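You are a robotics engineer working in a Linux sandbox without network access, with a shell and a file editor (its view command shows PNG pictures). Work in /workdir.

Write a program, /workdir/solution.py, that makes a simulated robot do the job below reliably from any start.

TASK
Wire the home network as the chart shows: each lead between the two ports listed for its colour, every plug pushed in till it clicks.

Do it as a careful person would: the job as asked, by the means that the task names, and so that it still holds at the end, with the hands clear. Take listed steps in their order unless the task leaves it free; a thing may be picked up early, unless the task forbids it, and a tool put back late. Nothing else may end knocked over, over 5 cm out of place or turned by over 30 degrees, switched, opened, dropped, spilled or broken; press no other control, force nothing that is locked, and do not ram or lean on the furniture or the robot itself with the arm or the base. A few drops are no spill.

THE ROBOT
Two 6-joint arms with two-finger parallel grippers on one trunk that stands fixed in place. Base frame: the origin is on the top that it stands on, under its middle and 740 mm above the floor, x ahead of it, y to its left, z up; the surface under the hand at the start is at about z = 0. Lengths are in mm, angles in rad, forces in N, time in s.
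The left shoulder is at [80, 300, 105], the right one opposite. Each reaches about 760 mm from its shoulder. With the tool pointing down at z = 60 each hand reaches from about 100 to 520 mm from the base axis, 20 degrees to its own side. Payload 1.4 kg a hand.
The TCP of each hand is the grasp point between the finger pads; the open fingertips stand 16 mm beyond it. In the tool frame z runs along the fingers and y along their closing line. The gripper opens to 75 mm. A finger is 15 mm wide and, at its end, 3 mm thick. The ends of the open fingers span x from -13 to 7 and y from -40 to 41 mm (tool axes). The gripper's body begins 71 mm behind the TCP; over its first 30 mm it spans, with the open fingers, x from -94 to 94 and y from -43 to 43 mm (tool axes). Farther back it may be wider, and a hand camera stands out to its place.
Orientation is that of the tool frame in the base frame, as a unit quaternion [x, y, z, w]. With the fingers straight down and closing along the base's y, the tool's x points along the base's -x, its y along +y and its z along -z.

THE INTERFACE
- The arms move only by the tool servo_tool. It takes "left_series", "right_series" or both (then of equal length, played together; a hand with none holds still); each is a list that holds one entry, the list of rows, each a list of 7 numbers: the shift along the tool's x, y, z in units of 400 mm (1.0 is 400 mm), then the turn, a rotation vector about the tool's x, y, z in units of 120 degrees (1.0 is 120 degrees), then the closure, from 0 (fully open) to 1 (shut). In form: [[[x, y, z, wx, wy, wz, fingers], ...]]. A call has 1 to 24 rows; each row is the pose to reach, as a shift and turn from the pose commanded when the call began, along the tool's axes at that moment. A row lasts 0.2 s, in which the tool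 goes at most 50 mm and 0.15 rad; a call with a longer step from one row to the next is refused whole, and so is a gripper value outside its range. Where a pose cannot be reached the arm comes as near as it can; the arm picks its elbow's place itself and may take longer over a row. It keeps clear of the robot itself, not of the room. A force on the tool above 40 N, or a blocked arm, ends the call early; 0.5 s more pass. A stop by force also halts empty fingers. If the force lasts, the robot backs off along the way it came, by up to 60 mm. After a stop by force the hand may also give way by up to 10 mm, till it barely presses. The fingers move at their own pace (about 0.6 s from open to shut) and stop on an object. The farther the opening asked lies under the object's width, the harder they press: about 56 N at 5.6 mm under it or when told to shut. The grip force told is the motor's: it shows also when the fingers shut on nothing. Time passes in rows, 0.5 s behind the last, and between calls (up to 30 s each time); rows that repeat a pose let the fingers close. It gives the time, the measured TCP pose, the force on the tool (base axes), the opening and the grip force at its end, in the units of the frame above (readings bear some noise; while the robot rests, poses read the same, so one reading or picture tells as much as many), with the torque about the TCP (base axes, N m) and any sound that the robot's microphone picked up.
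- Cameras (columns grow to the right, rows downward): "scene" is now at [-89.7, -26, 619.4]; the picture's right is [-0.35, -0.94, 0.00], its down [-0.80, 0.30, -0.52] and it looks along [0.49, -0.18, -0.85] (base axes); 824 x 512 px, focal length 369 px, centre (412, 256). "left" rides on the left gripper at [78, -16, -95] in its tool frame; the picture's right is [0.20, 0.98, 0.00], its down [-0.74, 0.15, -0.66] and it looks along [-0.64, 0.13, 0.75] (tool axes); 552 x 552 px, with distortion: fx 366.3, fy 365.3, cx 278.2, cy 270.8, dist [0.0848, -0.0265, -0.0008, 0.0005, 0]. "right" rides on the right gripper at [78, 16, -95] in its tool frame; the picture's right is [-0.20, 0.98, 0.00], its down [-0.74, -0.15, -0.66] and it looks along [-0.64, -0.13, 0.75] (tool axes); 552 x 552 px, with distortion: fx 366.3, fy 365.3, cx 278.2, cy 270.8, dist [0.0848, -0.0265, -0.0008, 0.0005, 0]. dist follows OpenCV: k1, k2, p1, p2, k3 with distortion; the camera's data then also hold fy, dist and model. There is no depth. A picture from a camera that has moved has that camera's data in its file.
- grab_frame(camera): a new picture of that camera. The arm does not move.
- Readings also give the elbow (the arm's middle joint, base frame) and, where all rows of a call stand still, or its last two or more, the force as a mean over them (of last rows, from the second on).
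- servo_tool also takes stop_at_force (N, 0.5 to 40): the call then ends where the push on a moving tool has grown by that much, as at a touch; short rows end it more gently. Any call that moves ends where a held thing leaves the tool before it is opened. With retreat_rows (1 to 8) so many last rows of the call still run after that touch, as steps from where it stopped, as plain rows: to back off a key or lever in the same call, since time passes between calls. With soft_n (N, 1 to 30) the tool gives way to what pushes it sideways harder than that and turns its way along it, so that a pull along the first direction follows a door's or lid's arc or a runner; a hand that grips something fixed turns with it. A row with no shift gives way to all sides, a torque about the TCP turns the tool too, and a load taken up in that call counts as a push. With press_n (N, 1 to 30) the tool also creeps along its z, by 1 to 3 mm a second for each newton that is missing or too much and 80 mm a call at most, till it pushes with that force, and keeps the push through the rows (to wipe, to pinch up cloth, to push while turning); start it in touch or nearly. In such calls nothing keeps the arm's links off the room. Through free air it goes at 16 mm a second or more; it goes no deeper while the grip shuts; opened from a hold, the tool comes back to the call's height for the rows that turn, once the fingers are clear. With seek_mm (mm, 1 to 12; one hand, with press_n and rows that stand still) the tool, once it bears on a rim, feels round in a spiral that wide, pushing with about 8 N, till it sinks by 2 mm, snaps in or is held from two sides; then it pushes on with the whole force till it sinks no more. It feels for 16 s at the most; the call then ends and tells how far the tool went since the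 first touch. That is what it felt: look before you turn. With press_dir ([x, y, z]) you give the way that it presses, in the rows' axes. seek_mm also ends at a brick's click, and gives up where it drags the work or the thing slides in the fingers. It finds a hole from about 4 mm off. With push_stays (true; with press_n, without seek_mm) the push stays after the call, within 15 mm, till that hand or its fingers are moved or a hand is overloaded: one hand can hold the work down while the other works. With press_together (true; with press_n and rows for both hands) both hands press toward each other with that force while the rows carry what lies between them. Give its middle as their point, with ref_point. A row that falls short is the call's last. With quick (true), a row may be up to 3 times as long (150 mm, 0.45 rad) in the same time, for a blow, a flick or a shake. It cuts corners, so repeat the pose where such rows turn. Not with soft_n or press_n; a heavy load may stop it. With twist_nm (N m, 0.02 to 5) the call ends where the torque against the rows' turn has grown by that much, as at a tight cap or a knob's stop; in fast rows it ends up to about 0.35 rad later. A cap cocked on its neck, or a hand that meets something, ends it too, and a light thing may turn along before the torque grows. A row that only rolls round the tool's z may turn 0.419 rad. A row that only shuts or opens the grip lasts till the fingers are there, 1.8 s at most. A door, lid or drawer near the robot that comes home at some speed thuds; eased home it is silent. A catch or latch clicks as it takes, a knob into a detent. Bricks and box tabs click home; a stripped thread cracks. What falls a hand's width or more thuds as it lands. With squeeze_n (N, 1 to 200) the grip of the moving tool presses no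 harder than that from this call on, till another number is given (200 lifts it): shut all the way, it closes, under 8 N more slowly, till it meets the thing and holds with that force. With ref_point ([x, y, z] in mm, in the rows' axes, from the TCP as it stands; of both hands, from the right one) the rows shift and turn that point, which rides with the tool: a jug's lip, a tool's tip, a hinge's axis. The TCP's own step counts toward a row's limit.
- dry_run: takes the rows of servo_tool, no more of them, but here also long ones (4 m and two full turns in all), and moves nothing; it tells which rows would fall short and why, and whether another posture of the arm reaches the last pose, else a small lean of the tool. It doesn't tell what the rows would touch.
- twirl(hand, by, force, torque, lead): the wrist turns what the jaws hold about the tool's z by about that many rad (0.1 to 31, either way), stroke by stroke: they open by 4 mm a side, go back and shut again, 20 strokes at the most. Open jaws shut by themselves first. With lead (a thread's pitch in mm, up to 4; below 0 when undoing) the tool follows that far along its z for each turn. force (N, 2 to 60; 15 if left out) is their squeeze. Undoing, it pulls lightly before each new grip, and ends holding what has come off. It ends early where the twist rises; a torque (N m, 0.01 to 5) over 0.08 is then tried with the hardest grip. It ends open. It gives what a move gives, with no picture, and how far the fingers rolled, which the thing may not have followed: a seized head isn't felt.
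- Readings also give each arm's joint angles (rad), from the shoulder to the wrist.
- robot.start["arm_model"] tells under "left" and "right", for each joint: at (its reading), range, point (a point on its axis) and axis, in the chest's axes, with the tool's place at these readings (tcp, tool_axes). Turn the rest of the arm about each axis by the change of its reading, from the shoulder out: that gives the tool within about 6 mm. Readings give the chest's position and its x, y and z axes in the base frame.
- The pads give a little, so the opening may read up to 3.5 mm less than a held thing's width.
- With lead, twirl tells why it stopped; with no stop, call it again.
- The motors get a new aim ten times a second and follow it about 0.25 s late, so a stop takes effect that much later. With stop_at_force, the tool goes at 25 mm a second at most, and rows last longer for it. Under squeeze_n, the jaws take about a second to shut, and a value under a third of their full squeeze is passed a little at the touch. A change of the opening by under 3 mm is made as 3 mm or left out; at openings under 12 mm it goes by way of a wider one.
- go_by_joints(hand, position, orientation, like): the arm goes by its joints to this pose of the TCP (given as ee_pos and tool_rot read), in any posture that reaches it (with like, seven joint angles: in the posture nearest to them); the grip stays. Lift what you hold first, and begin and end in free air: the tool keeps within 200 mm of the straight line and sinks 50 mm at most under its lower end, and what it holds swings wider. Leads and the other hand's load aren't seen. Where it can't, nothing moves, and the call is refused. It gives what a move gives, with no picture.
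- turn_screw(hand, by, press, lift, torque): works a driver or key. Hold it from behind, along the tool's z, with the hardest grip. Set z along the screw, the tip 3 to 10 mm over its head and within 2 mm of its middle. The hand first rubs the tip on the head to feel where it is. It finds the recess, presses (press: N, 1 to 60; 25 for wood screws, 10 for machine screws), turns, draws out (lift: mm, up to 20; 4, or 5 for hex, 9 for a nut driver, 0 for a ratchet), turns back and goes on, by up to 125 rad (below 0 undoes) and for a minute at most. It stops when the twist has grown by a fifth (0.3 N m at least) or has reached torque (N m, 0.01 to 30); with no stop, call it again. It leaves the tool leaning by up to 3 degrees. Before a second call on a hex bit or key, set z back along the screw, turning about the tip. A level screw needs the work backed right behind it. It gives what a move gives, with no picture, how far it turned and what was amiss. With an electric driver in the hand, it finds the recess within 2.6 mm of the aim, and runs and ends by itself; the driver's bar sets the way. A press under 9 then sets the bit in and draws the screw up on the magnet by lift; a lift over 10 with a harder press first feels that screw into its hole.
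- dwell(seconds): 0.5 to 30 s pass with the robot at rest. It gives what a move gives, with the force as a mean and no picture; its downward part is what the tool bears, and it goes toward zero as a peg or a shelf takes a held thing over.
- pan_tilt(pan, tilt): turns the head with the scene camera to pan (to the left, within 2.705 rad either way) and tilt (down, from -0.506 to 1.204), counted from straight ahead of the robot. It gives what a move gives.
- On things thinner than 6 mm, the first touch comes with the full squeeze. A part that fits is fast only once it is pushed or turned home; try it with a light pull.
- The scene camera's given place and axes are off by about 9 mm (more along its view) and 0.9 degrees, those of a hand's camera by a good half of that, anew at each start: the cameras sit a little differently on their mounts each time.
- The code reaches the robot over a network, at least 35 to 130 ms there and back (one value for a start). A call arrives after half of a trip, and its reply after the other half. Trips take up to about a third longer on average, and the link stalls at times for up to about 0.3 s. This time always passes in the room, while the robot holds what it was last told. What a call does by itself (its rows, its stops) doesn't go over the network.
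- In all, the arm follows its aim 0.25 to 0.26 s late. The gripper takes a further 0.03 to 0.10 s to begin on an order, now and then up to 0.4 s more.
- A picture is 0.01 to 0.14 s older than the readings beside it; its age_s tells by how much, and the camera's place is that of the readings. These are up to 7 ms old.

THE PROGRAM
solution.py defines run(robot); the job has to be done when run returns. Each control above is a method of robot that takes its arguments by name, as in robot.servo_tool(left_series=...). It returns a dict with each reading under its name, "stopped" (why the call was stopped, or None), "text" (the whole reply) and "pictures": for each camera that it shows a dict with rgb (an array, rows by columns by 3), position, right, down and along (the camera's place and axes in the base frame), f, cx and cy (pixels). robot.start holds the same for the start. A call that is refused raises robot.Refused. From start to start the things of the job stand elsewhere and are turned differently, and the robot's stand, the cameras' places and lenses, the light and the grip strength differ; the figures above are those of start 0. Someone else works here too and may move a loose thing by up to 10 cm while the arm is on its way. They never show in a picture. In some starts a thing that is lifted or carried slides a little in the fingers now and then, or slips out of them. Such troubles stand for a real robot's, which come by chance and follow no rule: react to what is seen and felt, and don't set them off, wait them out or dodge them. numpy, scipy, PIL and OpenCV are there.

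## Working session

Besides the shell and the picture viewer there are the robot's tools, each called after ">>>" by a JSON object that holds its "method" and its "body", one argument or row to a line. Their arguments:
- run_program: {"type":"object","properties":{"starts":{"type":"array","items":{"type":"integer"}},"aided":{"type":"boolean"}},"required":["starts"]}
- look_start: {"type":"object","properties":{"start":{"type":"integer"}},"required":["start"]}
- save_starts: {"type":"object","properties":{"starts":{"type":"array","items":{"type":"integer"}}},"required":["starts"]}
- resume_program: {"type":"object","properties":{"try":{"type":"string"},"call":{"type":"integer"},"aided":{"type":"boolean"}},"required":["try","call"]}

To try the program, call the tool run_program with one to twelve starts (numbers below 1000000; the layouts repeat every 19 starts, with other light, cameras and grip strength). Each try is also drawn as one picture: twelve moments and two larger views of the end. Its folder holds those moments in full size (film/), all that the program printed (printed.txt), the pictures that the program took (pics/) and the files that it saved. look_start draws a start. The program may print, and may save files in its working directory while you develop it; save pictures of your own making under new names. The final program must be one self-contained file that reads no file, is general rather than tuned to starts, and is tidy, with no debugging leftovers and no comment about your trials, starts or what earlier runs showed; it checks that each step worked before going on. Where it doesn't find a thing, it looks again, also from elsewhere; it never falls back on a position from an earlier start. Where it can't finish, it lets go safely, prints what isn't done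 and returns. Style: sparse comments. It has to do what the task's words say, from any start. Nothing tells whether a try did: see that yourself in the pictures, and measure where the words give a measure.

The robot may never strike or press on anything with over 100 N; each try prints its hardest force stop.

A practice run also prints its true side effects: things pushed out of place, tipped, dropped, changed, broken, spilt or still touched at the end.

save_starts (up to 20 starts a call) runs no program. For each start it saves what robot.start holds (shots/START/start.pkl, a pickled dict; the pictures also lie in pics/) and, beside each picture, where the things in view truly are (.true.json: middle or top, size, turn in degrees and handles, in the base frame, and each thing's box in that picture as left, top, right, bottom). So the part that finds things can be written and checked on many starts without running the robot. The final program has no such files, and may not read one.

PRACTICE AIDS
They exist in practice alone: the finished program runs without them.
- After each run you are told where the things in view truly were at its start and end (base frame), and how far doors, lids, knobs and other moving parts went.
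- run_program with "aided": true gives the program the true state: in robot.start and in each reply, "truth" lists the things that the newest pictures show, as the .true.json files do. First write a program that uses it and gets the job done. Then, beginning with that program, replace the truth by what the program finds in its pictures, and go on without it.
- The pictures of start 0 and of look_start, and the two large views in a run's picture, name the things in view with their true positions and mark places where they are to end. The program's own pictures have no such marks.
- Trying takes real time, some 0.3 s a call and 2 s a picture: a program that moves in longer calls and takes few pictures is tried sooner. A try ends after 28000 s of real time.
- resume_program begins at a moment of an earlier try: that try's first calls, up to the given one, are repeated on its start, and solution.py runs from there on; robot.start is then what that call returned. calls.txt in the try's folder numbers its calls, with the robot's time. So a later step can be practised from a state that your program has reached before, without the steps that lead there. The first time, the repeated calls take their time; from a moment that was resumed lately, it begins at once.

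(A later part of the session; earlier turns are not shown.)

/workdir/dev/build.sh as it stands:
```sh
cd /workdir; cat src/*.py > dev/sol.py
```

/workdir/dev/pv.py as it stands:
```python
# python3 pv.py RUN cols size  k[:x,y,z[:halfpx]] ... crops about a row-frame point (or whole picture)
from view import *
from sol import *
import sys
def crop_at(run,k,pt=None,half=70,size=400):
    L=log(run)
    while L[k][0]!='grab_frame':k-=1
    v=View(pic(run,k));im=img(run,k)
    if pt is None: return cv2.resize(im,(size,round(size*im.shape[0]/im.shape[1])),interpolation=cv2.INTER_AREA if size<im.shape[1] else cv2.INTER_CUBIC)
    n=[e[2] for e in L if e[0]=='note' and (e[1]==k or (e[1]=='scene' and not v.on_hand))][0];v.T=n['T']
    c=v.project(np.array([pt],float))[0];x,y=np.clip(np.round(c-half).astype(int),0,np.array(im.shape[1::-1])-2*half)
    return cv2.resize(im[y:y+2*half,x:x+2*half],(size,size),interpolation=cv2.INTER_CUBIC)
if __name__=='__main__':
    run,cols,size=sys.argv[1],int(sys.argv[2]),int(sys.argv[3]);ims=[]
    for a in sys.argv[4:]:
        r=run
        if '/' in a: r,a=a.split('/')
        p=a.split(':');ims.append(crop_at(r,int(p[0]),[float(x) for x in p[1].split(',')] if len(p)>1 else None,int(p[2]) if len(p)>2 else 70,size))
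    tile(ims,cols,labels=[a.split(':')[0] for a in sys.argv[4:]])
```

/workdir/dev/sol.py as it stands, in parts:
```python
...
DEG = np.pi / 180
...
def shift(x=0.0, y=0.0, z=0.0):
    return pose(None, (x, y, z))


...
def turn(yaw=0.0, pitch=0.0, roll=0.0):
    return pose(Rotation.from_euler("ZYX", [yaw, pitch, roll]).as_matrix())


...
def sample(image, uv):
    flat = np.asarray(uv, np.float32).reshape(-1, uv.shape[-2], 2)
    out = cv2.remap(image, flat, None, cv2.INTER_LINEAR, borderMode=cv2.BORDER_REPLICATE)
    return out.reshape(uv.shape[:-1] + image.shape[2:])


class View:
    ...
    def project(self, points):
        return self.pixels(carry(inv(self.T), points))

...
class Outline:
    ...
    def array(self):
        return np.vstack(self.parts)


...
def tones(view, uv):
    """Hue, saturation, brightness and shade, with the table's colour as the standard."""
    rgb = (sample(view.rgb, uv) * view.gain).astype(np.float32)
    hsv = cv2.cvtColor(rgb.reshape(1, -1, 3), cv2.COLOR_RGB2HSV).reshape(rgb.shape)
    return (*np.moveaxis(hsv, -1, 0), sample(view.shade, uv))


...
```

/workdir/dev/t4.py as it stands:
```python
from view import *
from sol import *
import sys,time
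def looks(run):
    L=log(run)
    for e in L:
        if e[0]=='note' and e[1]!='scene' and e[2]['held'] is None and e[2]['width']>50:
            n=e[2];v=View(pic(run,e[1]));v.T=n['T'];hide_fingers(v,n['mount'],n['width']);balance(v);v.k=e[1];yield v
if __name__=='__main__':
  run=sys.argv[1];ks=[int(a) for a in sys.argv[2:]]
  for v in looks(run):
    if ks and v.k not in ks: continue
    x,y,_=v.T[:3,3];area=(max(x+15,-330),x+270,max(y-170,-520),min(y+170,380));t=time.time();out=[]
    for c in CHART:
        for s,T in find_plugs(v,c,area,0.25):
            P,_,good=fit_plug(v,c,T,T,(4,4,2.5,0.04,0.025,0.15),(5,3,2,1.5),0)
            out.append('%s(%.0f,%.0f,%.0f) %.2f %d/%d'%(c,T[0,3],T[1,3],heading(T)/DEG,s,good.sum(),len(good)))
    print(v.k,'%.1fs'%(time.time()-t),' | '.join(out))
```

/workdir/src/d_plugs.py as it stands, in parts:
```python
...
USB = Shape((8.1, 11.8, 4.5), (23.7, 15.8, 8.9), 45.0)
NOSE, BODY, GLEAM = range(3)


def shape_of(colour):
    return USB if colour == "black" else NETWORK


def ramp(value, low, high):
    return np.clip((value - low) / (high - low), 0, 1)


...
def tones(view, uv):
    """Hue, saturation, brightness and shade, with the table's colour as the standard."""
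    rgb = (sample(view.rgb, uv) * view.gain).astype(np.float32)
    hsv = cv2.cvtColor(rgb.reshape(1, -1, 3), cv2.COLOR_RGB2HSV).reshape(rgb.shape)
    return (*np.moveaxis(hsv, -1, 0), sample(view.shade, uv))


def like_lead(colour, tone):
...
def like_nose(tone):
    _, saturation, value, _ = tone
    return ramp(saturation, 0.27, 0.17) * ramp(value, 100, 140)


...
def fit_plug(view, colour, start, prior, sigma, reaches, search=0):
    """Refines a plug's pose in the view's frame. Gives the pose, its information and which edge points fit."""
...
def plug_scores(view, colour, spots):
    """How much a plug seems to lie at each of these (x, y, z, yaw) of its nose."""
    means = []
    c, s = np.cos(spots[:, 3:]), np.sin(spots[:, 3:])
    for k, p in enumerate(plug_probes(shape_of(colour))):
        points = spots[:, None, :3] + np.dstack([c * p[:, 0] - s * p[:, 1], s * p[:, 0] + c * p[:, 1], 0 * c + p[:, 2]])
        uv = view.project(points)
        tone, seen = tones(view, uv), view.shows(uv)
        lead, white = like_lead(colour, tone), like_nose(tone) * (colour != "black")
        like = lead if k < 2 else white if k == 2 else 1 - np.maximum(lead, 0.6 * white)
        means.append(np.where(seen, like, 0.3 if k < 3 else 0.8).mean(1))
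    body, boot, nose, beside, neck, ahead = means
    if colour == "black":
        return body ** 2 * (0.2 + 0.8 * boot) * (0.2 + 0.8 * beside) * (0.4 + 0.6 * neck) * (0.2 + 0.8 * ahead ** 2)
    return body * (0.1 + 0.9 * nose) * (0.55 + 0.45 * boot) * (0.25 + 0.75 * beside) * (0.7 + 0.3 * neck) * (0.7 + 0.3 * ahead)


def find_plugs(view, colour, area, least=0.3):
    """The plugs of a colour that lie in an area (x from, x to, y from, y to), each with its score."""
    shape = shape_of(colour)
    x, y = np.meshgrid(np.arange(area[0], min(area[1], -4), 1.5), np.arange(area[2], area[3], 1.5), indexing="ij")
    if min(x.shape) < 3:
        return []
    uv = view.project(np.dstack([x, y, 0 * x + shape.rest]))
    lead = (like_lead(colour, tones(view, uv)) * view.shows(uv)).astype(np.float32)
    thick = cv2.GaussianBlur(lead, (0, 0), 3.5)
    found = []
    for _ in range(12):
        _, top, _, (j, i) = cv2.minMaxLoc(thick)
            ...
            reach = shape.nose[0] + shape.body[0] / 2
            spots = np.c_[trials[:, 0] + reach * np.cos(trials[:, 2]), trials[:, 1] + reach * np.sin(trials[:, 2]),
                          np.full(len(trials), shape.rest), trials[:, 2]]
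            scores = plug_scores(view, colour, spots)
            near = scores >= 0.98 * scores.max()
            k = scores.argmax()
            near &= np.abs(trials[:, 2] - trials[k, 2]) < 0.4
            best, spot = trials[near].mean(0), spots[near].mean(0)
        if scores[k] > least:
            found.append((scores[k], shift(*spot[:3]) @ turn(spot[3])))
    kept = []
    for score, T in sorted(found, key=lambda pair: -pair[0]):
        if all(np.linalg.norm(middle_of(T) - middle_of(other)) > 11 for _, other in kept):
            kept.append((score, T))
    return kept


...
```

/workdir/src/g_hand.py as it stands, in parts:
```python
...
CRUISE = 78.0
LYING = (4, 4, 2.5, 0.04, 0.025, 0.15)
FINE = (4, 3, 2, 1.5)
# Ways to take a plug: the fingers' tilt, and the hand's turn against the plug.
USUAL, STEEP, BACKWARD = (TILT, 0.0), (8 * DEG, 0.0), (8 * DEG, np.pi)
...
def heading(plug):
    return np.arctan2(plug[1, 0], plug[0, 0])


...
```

```bash
cd /workdir/dev && python3 t4.py 028_start5 | cut -c1-330 | awk 'NR<=4 || (NR>8 && NR<26) || NR>62'; echo; python3 t4.py 028_start0 | cut -c1-300 | awk 'NR>12 && NR<24'
```

```text
24 0.4s green(-89,-95,27) 1.00 49/64 | green(-109,-60,28) 1.00 58/64 | blue(-57,4,1) 0.97 62/63 | blue(-56,45,4) 0.95 54/63 | purple(-30,-240,-9) 0.86 45/61 | purple(-32,-201,-11) 0.62 33/33
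47 0.3s green(-152,-93,2) 1.00 54/59 | green(-161,-54,1) 1.00 57/60 | orange(-62,88,8) 0.82 49/49 | blue(-55,46,4) 0.86 52/53 | purple(-45,-238,-9) 0.29 15/16
50 0.2s purple(-30,-198,-4) 1.00 59/59 | purple(-32,-238,-4) 1.00 59/59 | black(-32,-324,-6) 1.00 22/47 | black(-34,-365,-9) 0.98 19/46 | black(-15,-141,-104) 0.36 9/46
73 0.3s green(-153,-93,4) 1.00 62/63 | pink(-131,-255,-9) 0.55 25/56 | pink(-132,-294,-9) 0.49 12/44 | purple(-161,-224,0) 1.00 56/59 | purple(-160,-203,-4) 1.00 57/60 | black(-55,-362,-4) 0.35 8/29
130 0.2s pink(1,-305,6) 0.55 49/51 | black(-31,-327,-4) 1.00 39/48 | black(-34,-366,-6) 1.00 42/48 | black(-31,-268,-156) 0.49 9/36 | black(-15,-267,-101) 0.45 13/46
147 0.2s pink(-83,-293,174) 0.31 12/79 | teal(-23,-457,-11) 0.81 49/63 | black(-31,-325,-4) 1.00 41/47 | black(-40,-367,-11) 0.75 22/40 | black(-21,-280,171) 0.51 16/46 | black(-13,-212,-137) 0.43 6/34 | black(-13,-204,-98) 0.35 8/46 | black(-17,-152,147) 0.32 12/46
150 0.2s pink(-62,-301,-174) 0.37 25/79 | pink(-76,-294,174) 0.34 15/84 | teal(-23,-460,-18) 0.78 44/58 | black(-35,-364,-5) 1.00 19/47 | black(-30,-325,-4) 1.00 42/47 | black(-20,-279,170) 0.51 16/46 | black(-17,-171,-144) 0.40 16/46 | black(-11,-207,-93) 0.37 11/46 | black(-20,-198,165) 0.36 12/46
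160 0.3s pink(-64,-292,168) 0.38 16/79 | teal(-22,-459,-12) 0.78 49/63 | black(-31,-325,-4) 1.00 42/47 | black(-35,-364,-5) 1.00 20/47 | black(-20,-280,173) 0.51 14/46 | black(-16,-176,-141) 0.38 14/46 | black(-20,-211,-178) 0.32 10/46 | black(-11,-214,-93) 0.30 6/46
178 0.3s pink(-63,-303,-174) 0.34 19/79 | teal(-22,-457,-10) 0.81 48/63 | black(-33,-364,-5) 1.00 17/47 | black(-33,-334,-8) 1.00 43/47 | black(-19,-280,171) 0.51 16/46 | black(-18,-206,174) 0.34 9/46 | black(-14,-208,-98) 0.33 9/46 | black(-19,-190,-120) 0.33 7/46 | black(-17,-155,155) 0.30 14/46
181 0.3s pink(-70,-294,168) 0.33 21/79 | teal(-22,-457,-9) 0.79 48/63 | black(-35,-365,-7) 1.00 17/47 | black(-30,-335,-9) 1.00 43/47 | black(-20,-279,170) 0.51 11/46 | black(-19,-213,-179) 0.38 6/40 | black(-13,-210,-96) 0.35 9/46 | black(-16,-171,-146) 0.34 13/46 | black(-19,-189,-120) 0.32 7/46
187 0.3s pink(-50,-304,-168) 0.37 36/79 | pink(-70,-302,179) 0.34 21/79 | pink(-34,-305,-168) 0.32 29/79 | teal(-24,-455,-7) 0.94 45/62 | black(-31,-367,-7) 1.00 44/48 | black(-33,-334,-8) 1.00 43/47 | black(-16,-280,171) 0.51 22/46 | black(-18,-196,-159) 0.35 12/46 | black(-18,-187,-111) 0.34 7/46 | black(-16,-157,106) 0.33 8/4
190 0.2s purple(-160,-203,-2) 1.00 61/63 | purple(-162,-225,1) 1.00 61/61 | purple(-165,-230,-50) 0.32 13/66 | black(-32,-335,-9) 1.00 41/47
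193 0.3s teal(-27,-495,-7) 1.00 55/58 | teal(-24,-455,-5) 1.00 58/59 | black(-30,-335,-5) 1.00 31/47 | black(-35,-366,-3) 1.00 39/48 | black(-86,-338,-168) 0.45 9/46 | black(-12,-355,-131) 0.39 18/46
196 0.2s black(-82,-336,-171) 0.63 14/46 | black(-116,-316,6) 0.30 9/47 | black(-86,-372,-156) 0.26 10/20
199 0.2s blue(-55,3,1) 0.96 61/61 | black(-13,4,97) 0.41 9/45 | black(-17,-291,-145) 0.36 11/46
202 0.3s green(-162,-55,2) 1.00 63/63 | green(-153,-93,3) 1.00 58/59 | blue(-57,4,2) 0.94 61/62 | blue(-55,46,6) 0.80 59/60 | purple(-162,-224,-1) 1.00 60/65 | purple(-161,-203,-5) 1.00 58/63
208 0.3s red(-76,159,-8) 0.67 65/65 | orange(-64,87,1) 1.00 65/65 | orange(-63,128,2) 0.98 65/65 | orange(-130,85,-174) 0.28 10/79 | blue(-56,45,0) 1.00 61/61 | blue(-56,5,-2) 1.00 57/60
211 0.4s red(-75,157,-12) 0.73 56/56 | green(-152,-93,1) 1.00 51/64 | green(-160,-54,0) 1.00 58/63 | orange(-62,88,5) 0.98 58/61 | blue(-54,44,-1) 0.94 51/54 | blue(-55,4,-2) 0.94 54/54 | black(-139,172,150) 0.25 22/46
215 0.2s blue(-56,4,3) 0.99 65/65 | pink(-0,-300,-3) 0.35 21/63 | black(-19,-278,177) 0.43 11/46 | black(-13,4,98) 0.34 7/45 | black(-13,-51,-98) 0.27 6/46
218 0.3s green(-161,-54,3) 1.00 63/63 | green(-152,-93,3) 1.00 59/60 | blue(-56,4,2) 0.94 61/62 | blue(-57,46,6) 0.80 57/58 | purple(-161,-224,-1) 1.00 60/65 | purple(-161,-202,-4) 1.00 56/63
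222 0.4s red(-64,197,-14) 1.00 64/64 | red(-74,159,-13) 1.00 63/63 | yellow(-58,269,7) 1.00 64/64 | yellow(-65,311,12) 0.96 64/64 | orange(-63,86,-1) 1.00 61/64 | orange(-63,127,-1) 1.00 60/60 | blue(-57,45,-2) 1.00 51/64

269 0.2s black(-43,-344,-147) 0.73 16/46 | black(-18,-253,-168) 0.48 9/43 | black(-29,-283,-174) 0.47 8/23 | black(-12,-250,-101) 0.39 10/46 | black(-26,-324,171) 0.39 6/46 | black(-18,-210,-180) 0.30 8/46 | black(-18,-303,177) 0.25 10/46
288 0.1s black(-42,-334,-180) 0.72 35/46
308 0.1s pink(-23,-293,177) 0.45 24/76 | black(-41,-333,178) 0.79 36/46
328 0.1s black(-35,-331,-180) 0.66 26/46 | black(-42,-346,-147) 0.65 18/46 | black(-21,-277,-171) 0.54 12/35 | black(-54,-350,-147) 0.28 4/46
348 0.1s pink(-24,-297,-174) 0.39 21/79 | black(-40,-334,-180) 0.75 38/46
356 0.1s black(-37,-344,-147) 0.77 36/46
375 0.1s pink(-31,-294,177) 0.35 18/84 | black(-43,-333,179) 0.78 38/46 | black(-32,-331,-180) 0.53 27/46
393 0.1s black(-42,-334,-180) 0.76 36/46
413 0.1s pink(-23,-293,177) 0.44 21/74 | black(-43,-332,177) 0.82 37/46 | black(-16,-279,-172) 0.60 15/45 | black(-54,-336,-178) 0.39 8/46
```

```bash
cd /workdir/dev && python3 pv.py 028_start5 3 480 73:-140,-270,6:110 76:-140,-270,6:110 130:-20,-305,6:90 028_start0/76:-160,-245,6:110 028_start0/269:-25,-335,4:80 028_start0/288:-25,-335,4:80 && python3 - <<'E'
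from t4 import *
for v in looks('028_start5'):
    if v.k in(73,76):
        print(v.k,v.gain)
        for x in range(-112,-160,-5):
            P=np.array([[[x,-256.5,11.]]]);uv=v.project(P);print(x,sample(v.rgb,uv)[0,0],[round(float(t[0,0]),2) for t in tones(v,uv)])
        P=np.array([[[-130,-276.5,0.]]]);uv=v.project(P);print('table',sample(v.rgb,uv)[0,0],[round(float(t[0,0]),2) for t in tones(v,uv)])
        break
E
```

```text
73 [0.9285714  0.9476744  0.96907216]
-112 [178.4873  212.97461 231.09961] [202.8, 0.26, 223.95, 0.99]
-117 [252.5625 255.     255.    ] [206.0, 0.05, 247.11, 0.99]
-122 [254.46875 254.3711  253.84375] [210.51, 0.04, 245.99, 0.99]
-127 [255.      254.16211 255.     ] [216.31, 0.04, 247.11, 0.99]
-132 [254.89844 223.75781 255.     ] [282.17, 0.14, 247.11, 0.99]
-137 [255.      224.82227 254.82227] [282.02, 0.14, 246.94, 0.99]
-142 [255.      223.96484 255.     ] [282.23, 0.14, 247.11, 0.99]
-147 [254.73438 223.48438 254.46094] [282.67, 0.14, 246.59, 0.99]
-152 [242.53906 168.59375 212.84375] [317.38, 0.29, 225.21, 0.99]
-157 [204.75  146.875 186.25 ] [311.35, 0.27, 190.12, 0.92]
table [43.401367 50.495117 61.052734] [215.98, 0.32, 59.16, 0.3]
```

View /workdir/v/m.png

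```text
The path /workdir/v/m.png does not exist. Please provide a valid path.
```

```bash
cd /workdir/dev && sed -i '/os.remove("\/workdir\/v\/m.png")/d' view.py && python3 pv.py 028_start5 3 480 73:-140,-270,6:110 76:-140,-270,6:110 130:-20,-305,6:90 028_start0/76:-160,-245,6:110 028_start0/269:-25,-335,4:80 028_start0/288:-25,-335,4:80
```

```text
(no output)
```

View /workdir/v/m.png

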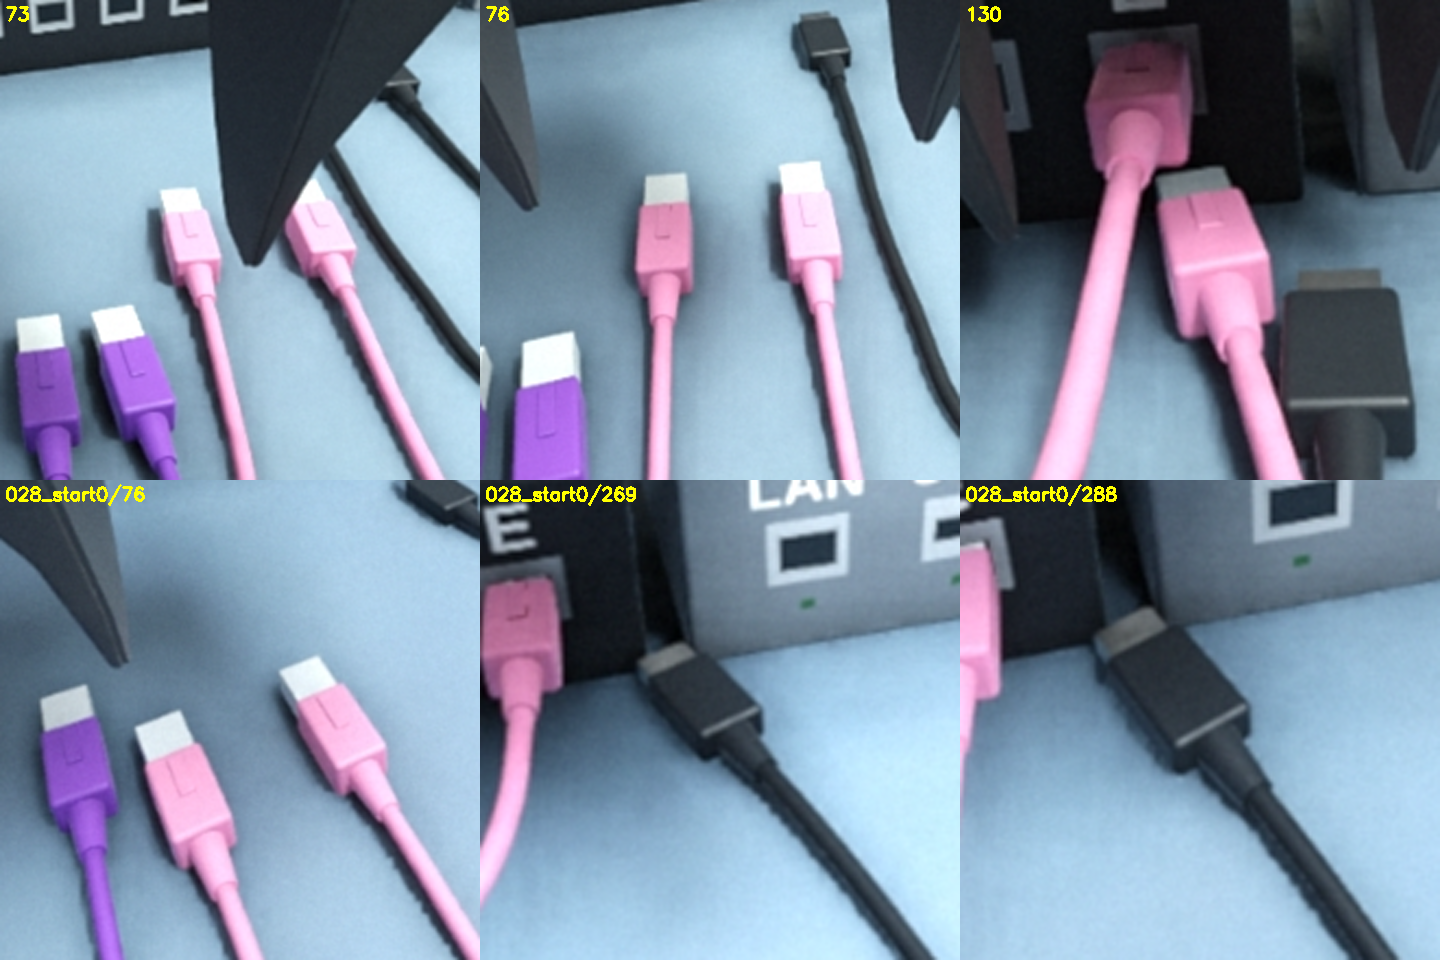

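```bash
cd /workdir && cp -r src src_old3 && python3 - <<'E'
import re
p='src/d_plugs.py';s=open(p).read()
s=s.replace('''    rgb = (sample(view.rgb, uv) * view.gain).astype(np.float32)
    hsv =''','''    full = 253 * view.gain.min()
    rgb = np.minimum(sample(view.rgb, uv) * view.gain, full).astype(np.float32)
    # Glaring pink has more red than the picture holds.
    rgb[..., 0] += np.clip(2 * (rgb[..., 2] - rgb[..., 1]), 0, 45) * ramp(rgb[..., 0] / full, 0.97, 0.995)
    hsv =''')
s=s.replace('''    _, saturation, value, _ = tone
    return ramp(saturation, 0.27, 0.17) * ramp(value, 100, 140)''','''    _, saturation, value, _ = tone
    return ramp(saturation, 0.27, 0.17) * ramp(value, 100, 140) * (1 - like_lead("pink", tone))''')
s=s.replace('''        like = lead if k < 2 else white if k == 2 else 1 - np.maximum(lead, 0.6 * white)
''','''        like = lead if k < 2 else white if k == 2 else 1 - np.maximum(lead, 0.6 * white)
        if colour == "black" and k:
            eye = view.T[:3, 3]
            seen &= (points[..., 0] - eye[0]) * eye[2] / (eye[2] - points[..., 2]) + eye[0] < -3
''')
s=s.replace('''        means.append(np.where(seen, like, 0.3 if k < 3 else 0.8).mean(1))
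''','''        means.append(np.where(seen, like, 0.3 if k < 3 else 0.8).mean(1) * (k != 1 or points[..., 0].max(1) < -4))
''')
s=s.replace('''        return body ** 2 * (0.2 + 0.8 * boot) *''','''        return body ** 2 * (0.05 + 0.95 * boot) *''')
s=s.replace('''        if scores[k] > least:
            found.append((scores[k], shift(*spot[:3]) @ turn(spot[3])))
''','''        score, T = scores[k], shift(*spot[:3]) @ turn(spot[3])
        if score > least and view.on_hand:
            fitted, _, good = fit_plug(view, colour, T, T, LYING, FINE, 5)
            sure = ramp(good.sum() / max(len(good), 36), 0.35, 0.75)
            found.append((score ** 0.5 * (0.2 + 0.8 * sure), fitted if sure > 0.3 else T))
        elif score > least:
            found.append((score / 2, T))
''')
s=s.replace('''NOSE, BODY, GLEAM = range(3)
''','''NOSE, BODY, GLEAM = range(3)
LYING = (4, 4, 2.5, 0.06, 0.04, 0.15)
FINE = (4, 3, 2, 1.5)
''')
s=s.replace("def find_plugs(view, colour, area, least=0.3):","def find_plugs(view, colour, area):")
s=s.replace("    shape = shape_of(colour)\n    x, y = np.meshgrid(np.arange(area[0]","    shape, least = shape_of(colour), 0.45 if colour == \"black\" else 0.22\n    x, y = np.meshgrid(np.arange(area[0]")
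open(p,'w').write(s)
p='src/g_hand.py';s=open(p).read()
s=s.replace('''LYING = (4, 4, 2.5, 0.04, 0.025, 0.15)
FINE = (4, 3, 2, 1.5)
''','')
open(p,'w').write(s)
E
sh dev/build.sh; cd dev; python3 - <<'E'
s=open('t4.py').read()
s=s[:s.index("        for s,T in find_plugs")]+'''        for s,T in find_plugs(v,c,area):
            if s>0.14 and (not COL or c in COL): out.append('%s(%.0f,%.0f,%.0f) %.2f'%(c[:3],T[0,3],T[1,3],heading(T)/DEG,s))
    if out: print(v.k,'%.1fs'%(time.time()-t),' | '.join(out))
'''
s=s.replace("ks=[int(a) for a in sys.argv[2:]]","ks=[int(a) for a in sys.argv[2:] if a.isdigit()];COL=[a for a in sys.argv[2:] if not a.isdigit()]")
open('t4.py','w').write(s)
E
python3 t4.py 028_start5 pink black | cut -c1-200 | awk 'NR<12 || NR%4==0'; echo; python3 t4.py 028_start0 pink black | cut -c1-200
```

```text
50 0.3s pin(-113,-257,-8) 0.65 | pin(-118,-297,-7) 0.54 | bla(-30,-324,-6) 0.52 | bla(-35,-365,-8) 0.41
73 0.6s pin(-114,-258,-8) 0.97 | pin(-119,-298,-8) 0.83
76 0.4s pin(-112,-258,-7) 1.00 | pin(-120,-297,-8) 0.74 | bla(-30,-326,-5) 1.00
110 0.3s pin(-1,-303,10) 0.29 | bla(-29,-326,-4) 0.99
113 0.4s pin(2,-305,9) 0.35 | pin(-57,-307,173) 0.32 | bla(-30,-326,-4) 0.96
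120 0.5s pin(-0,-303,10) 0.32 | bla(-33,-366,-5) 1.00 | bla(-30,-326,-4) 0.83 | bla(-8,-243,-90) 0.16 | bla(3,-184,71) 0.15 | bla(21,-269,30) 0.15
130 0.3s pin(-2,-303,10) 0.75 | bla(-28,-326,-4) 1.00 | bla(-33,-366,-4) 1.00 | bla(-17,-275,-96) 0.18 | bla(4,-212,63) 0.15
147 0.3s bla(-30,-326,-4) 1.00 | bla(-34,-364,-4) 0.59 | bla(4,-146,68) 0.31 | bla(-10,-204,-93) 0.17 | bla(15,-275,18) 0.16
150 0.3s bla(-30,-326,-4) 1.00 | bla(-35,-364,-5) 0.44 | bla(-11,-207,-93) 0.18 | bla(18,-272,20) 0.16 | bla(2,-148,69) 0.15
160 0.4s bla(-30,-326,-4) 1.00 | bla(-36,-360,4) 0.78 | bla(-11,-216,-93) 0.16 | bla(22,-274,18) 0.16 | bla(-1,-159,76) 0.15 | bla(3,-228,-70) 0.15
178 0.4s bla(-30,-335,-8) 1.00 | bla(-33,-364,-5) 0.35 | bla(-14,-209,-97) 0.16 | bla(21,-270,23) 0.16 | bla(2,-150,70) 0.14 | bla(1,-223,-70) 0.14
181 0.4s bla(-32,-331,-1) 0.96 | bla(-29,-366,-9) 0.30 | bla(-13,-210,-96) 0.17 | bla(20,-271,21) 0.16 | bla(4,-149,66) 0.14
196 0.2s bla(-82,-336,-171) 0.16
284 0.2s pin(-1,-300,0) 0.22 | pin(-63,-300,-180) 0.21 | bla(23,-274,14) 0.15

47 0.6s pin(-156,-222,13) 0.35
50 0.3s bla(-51,-321,17) 0.74 | bla(-13,-115,-94) 0.14
73 0.6s pin(-147,-261,14) 0.46 | pin(-163,-225,12) 0.15
76 0.4s pin(-144,-263,14) 1.00 | pin(-156,-224,14) 1.00 | bla(-52,-323,20) 0.49
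116 0.3s pin(-151,-190,-173) 0.35
133 0.5s pin(-139,-120,56) 0.81
140 0.6s pin(-140,-121,56) 0.89
157 0.5s pin(-91,-121,42) 0.96
192 0.3s bla(-51,-322,22) 1.00 | bla(-39,-361,20) 0.39
232 0.3s bla(-42,-325,-0) 0.97 | bla(-41,-366,2) 0.96 | bla(-100,-336,-162) 0.15
235 0.2s bla(-38,-366,-1) 1.00 | bla(-45,-327,-1) 1.00 | bla(9,-221,59) 0.29 | bla(-5,-235,84) 0.16 | bla(21,-264,26) 0.15
269 0.2s bla(1,-326,19) 0.83 | bla(-11,-255,-93) 0.16 | bla(9,-193,60) 0.15 | bla(2,-266,-71) 0.14
288 0.1s bla(1,-326,19) 0.83
308 0.1s pin(24,-296,-4) 0.28 | bla(1,-326,19) 0.83
328 0.2s bla(1,-326,19) 0.82 | bla(21,-264,27) 0.17
348 0.1s pin(26,-296,-4) 0.17 | bla(1,-326,19) 0.83
356 0.1s pin(20,-295,-3) 0.38 | bla(1,-326,19) 0.83
375 0.1s bla(1,-326,19) 0.83 | bla(-10,-331,18) 0.20
393 0.1s bla(1,-326,19) 0.83
413 0.1s pin(25,-296,-5) 0.37 | bla(1,-326,19) 0.83
```

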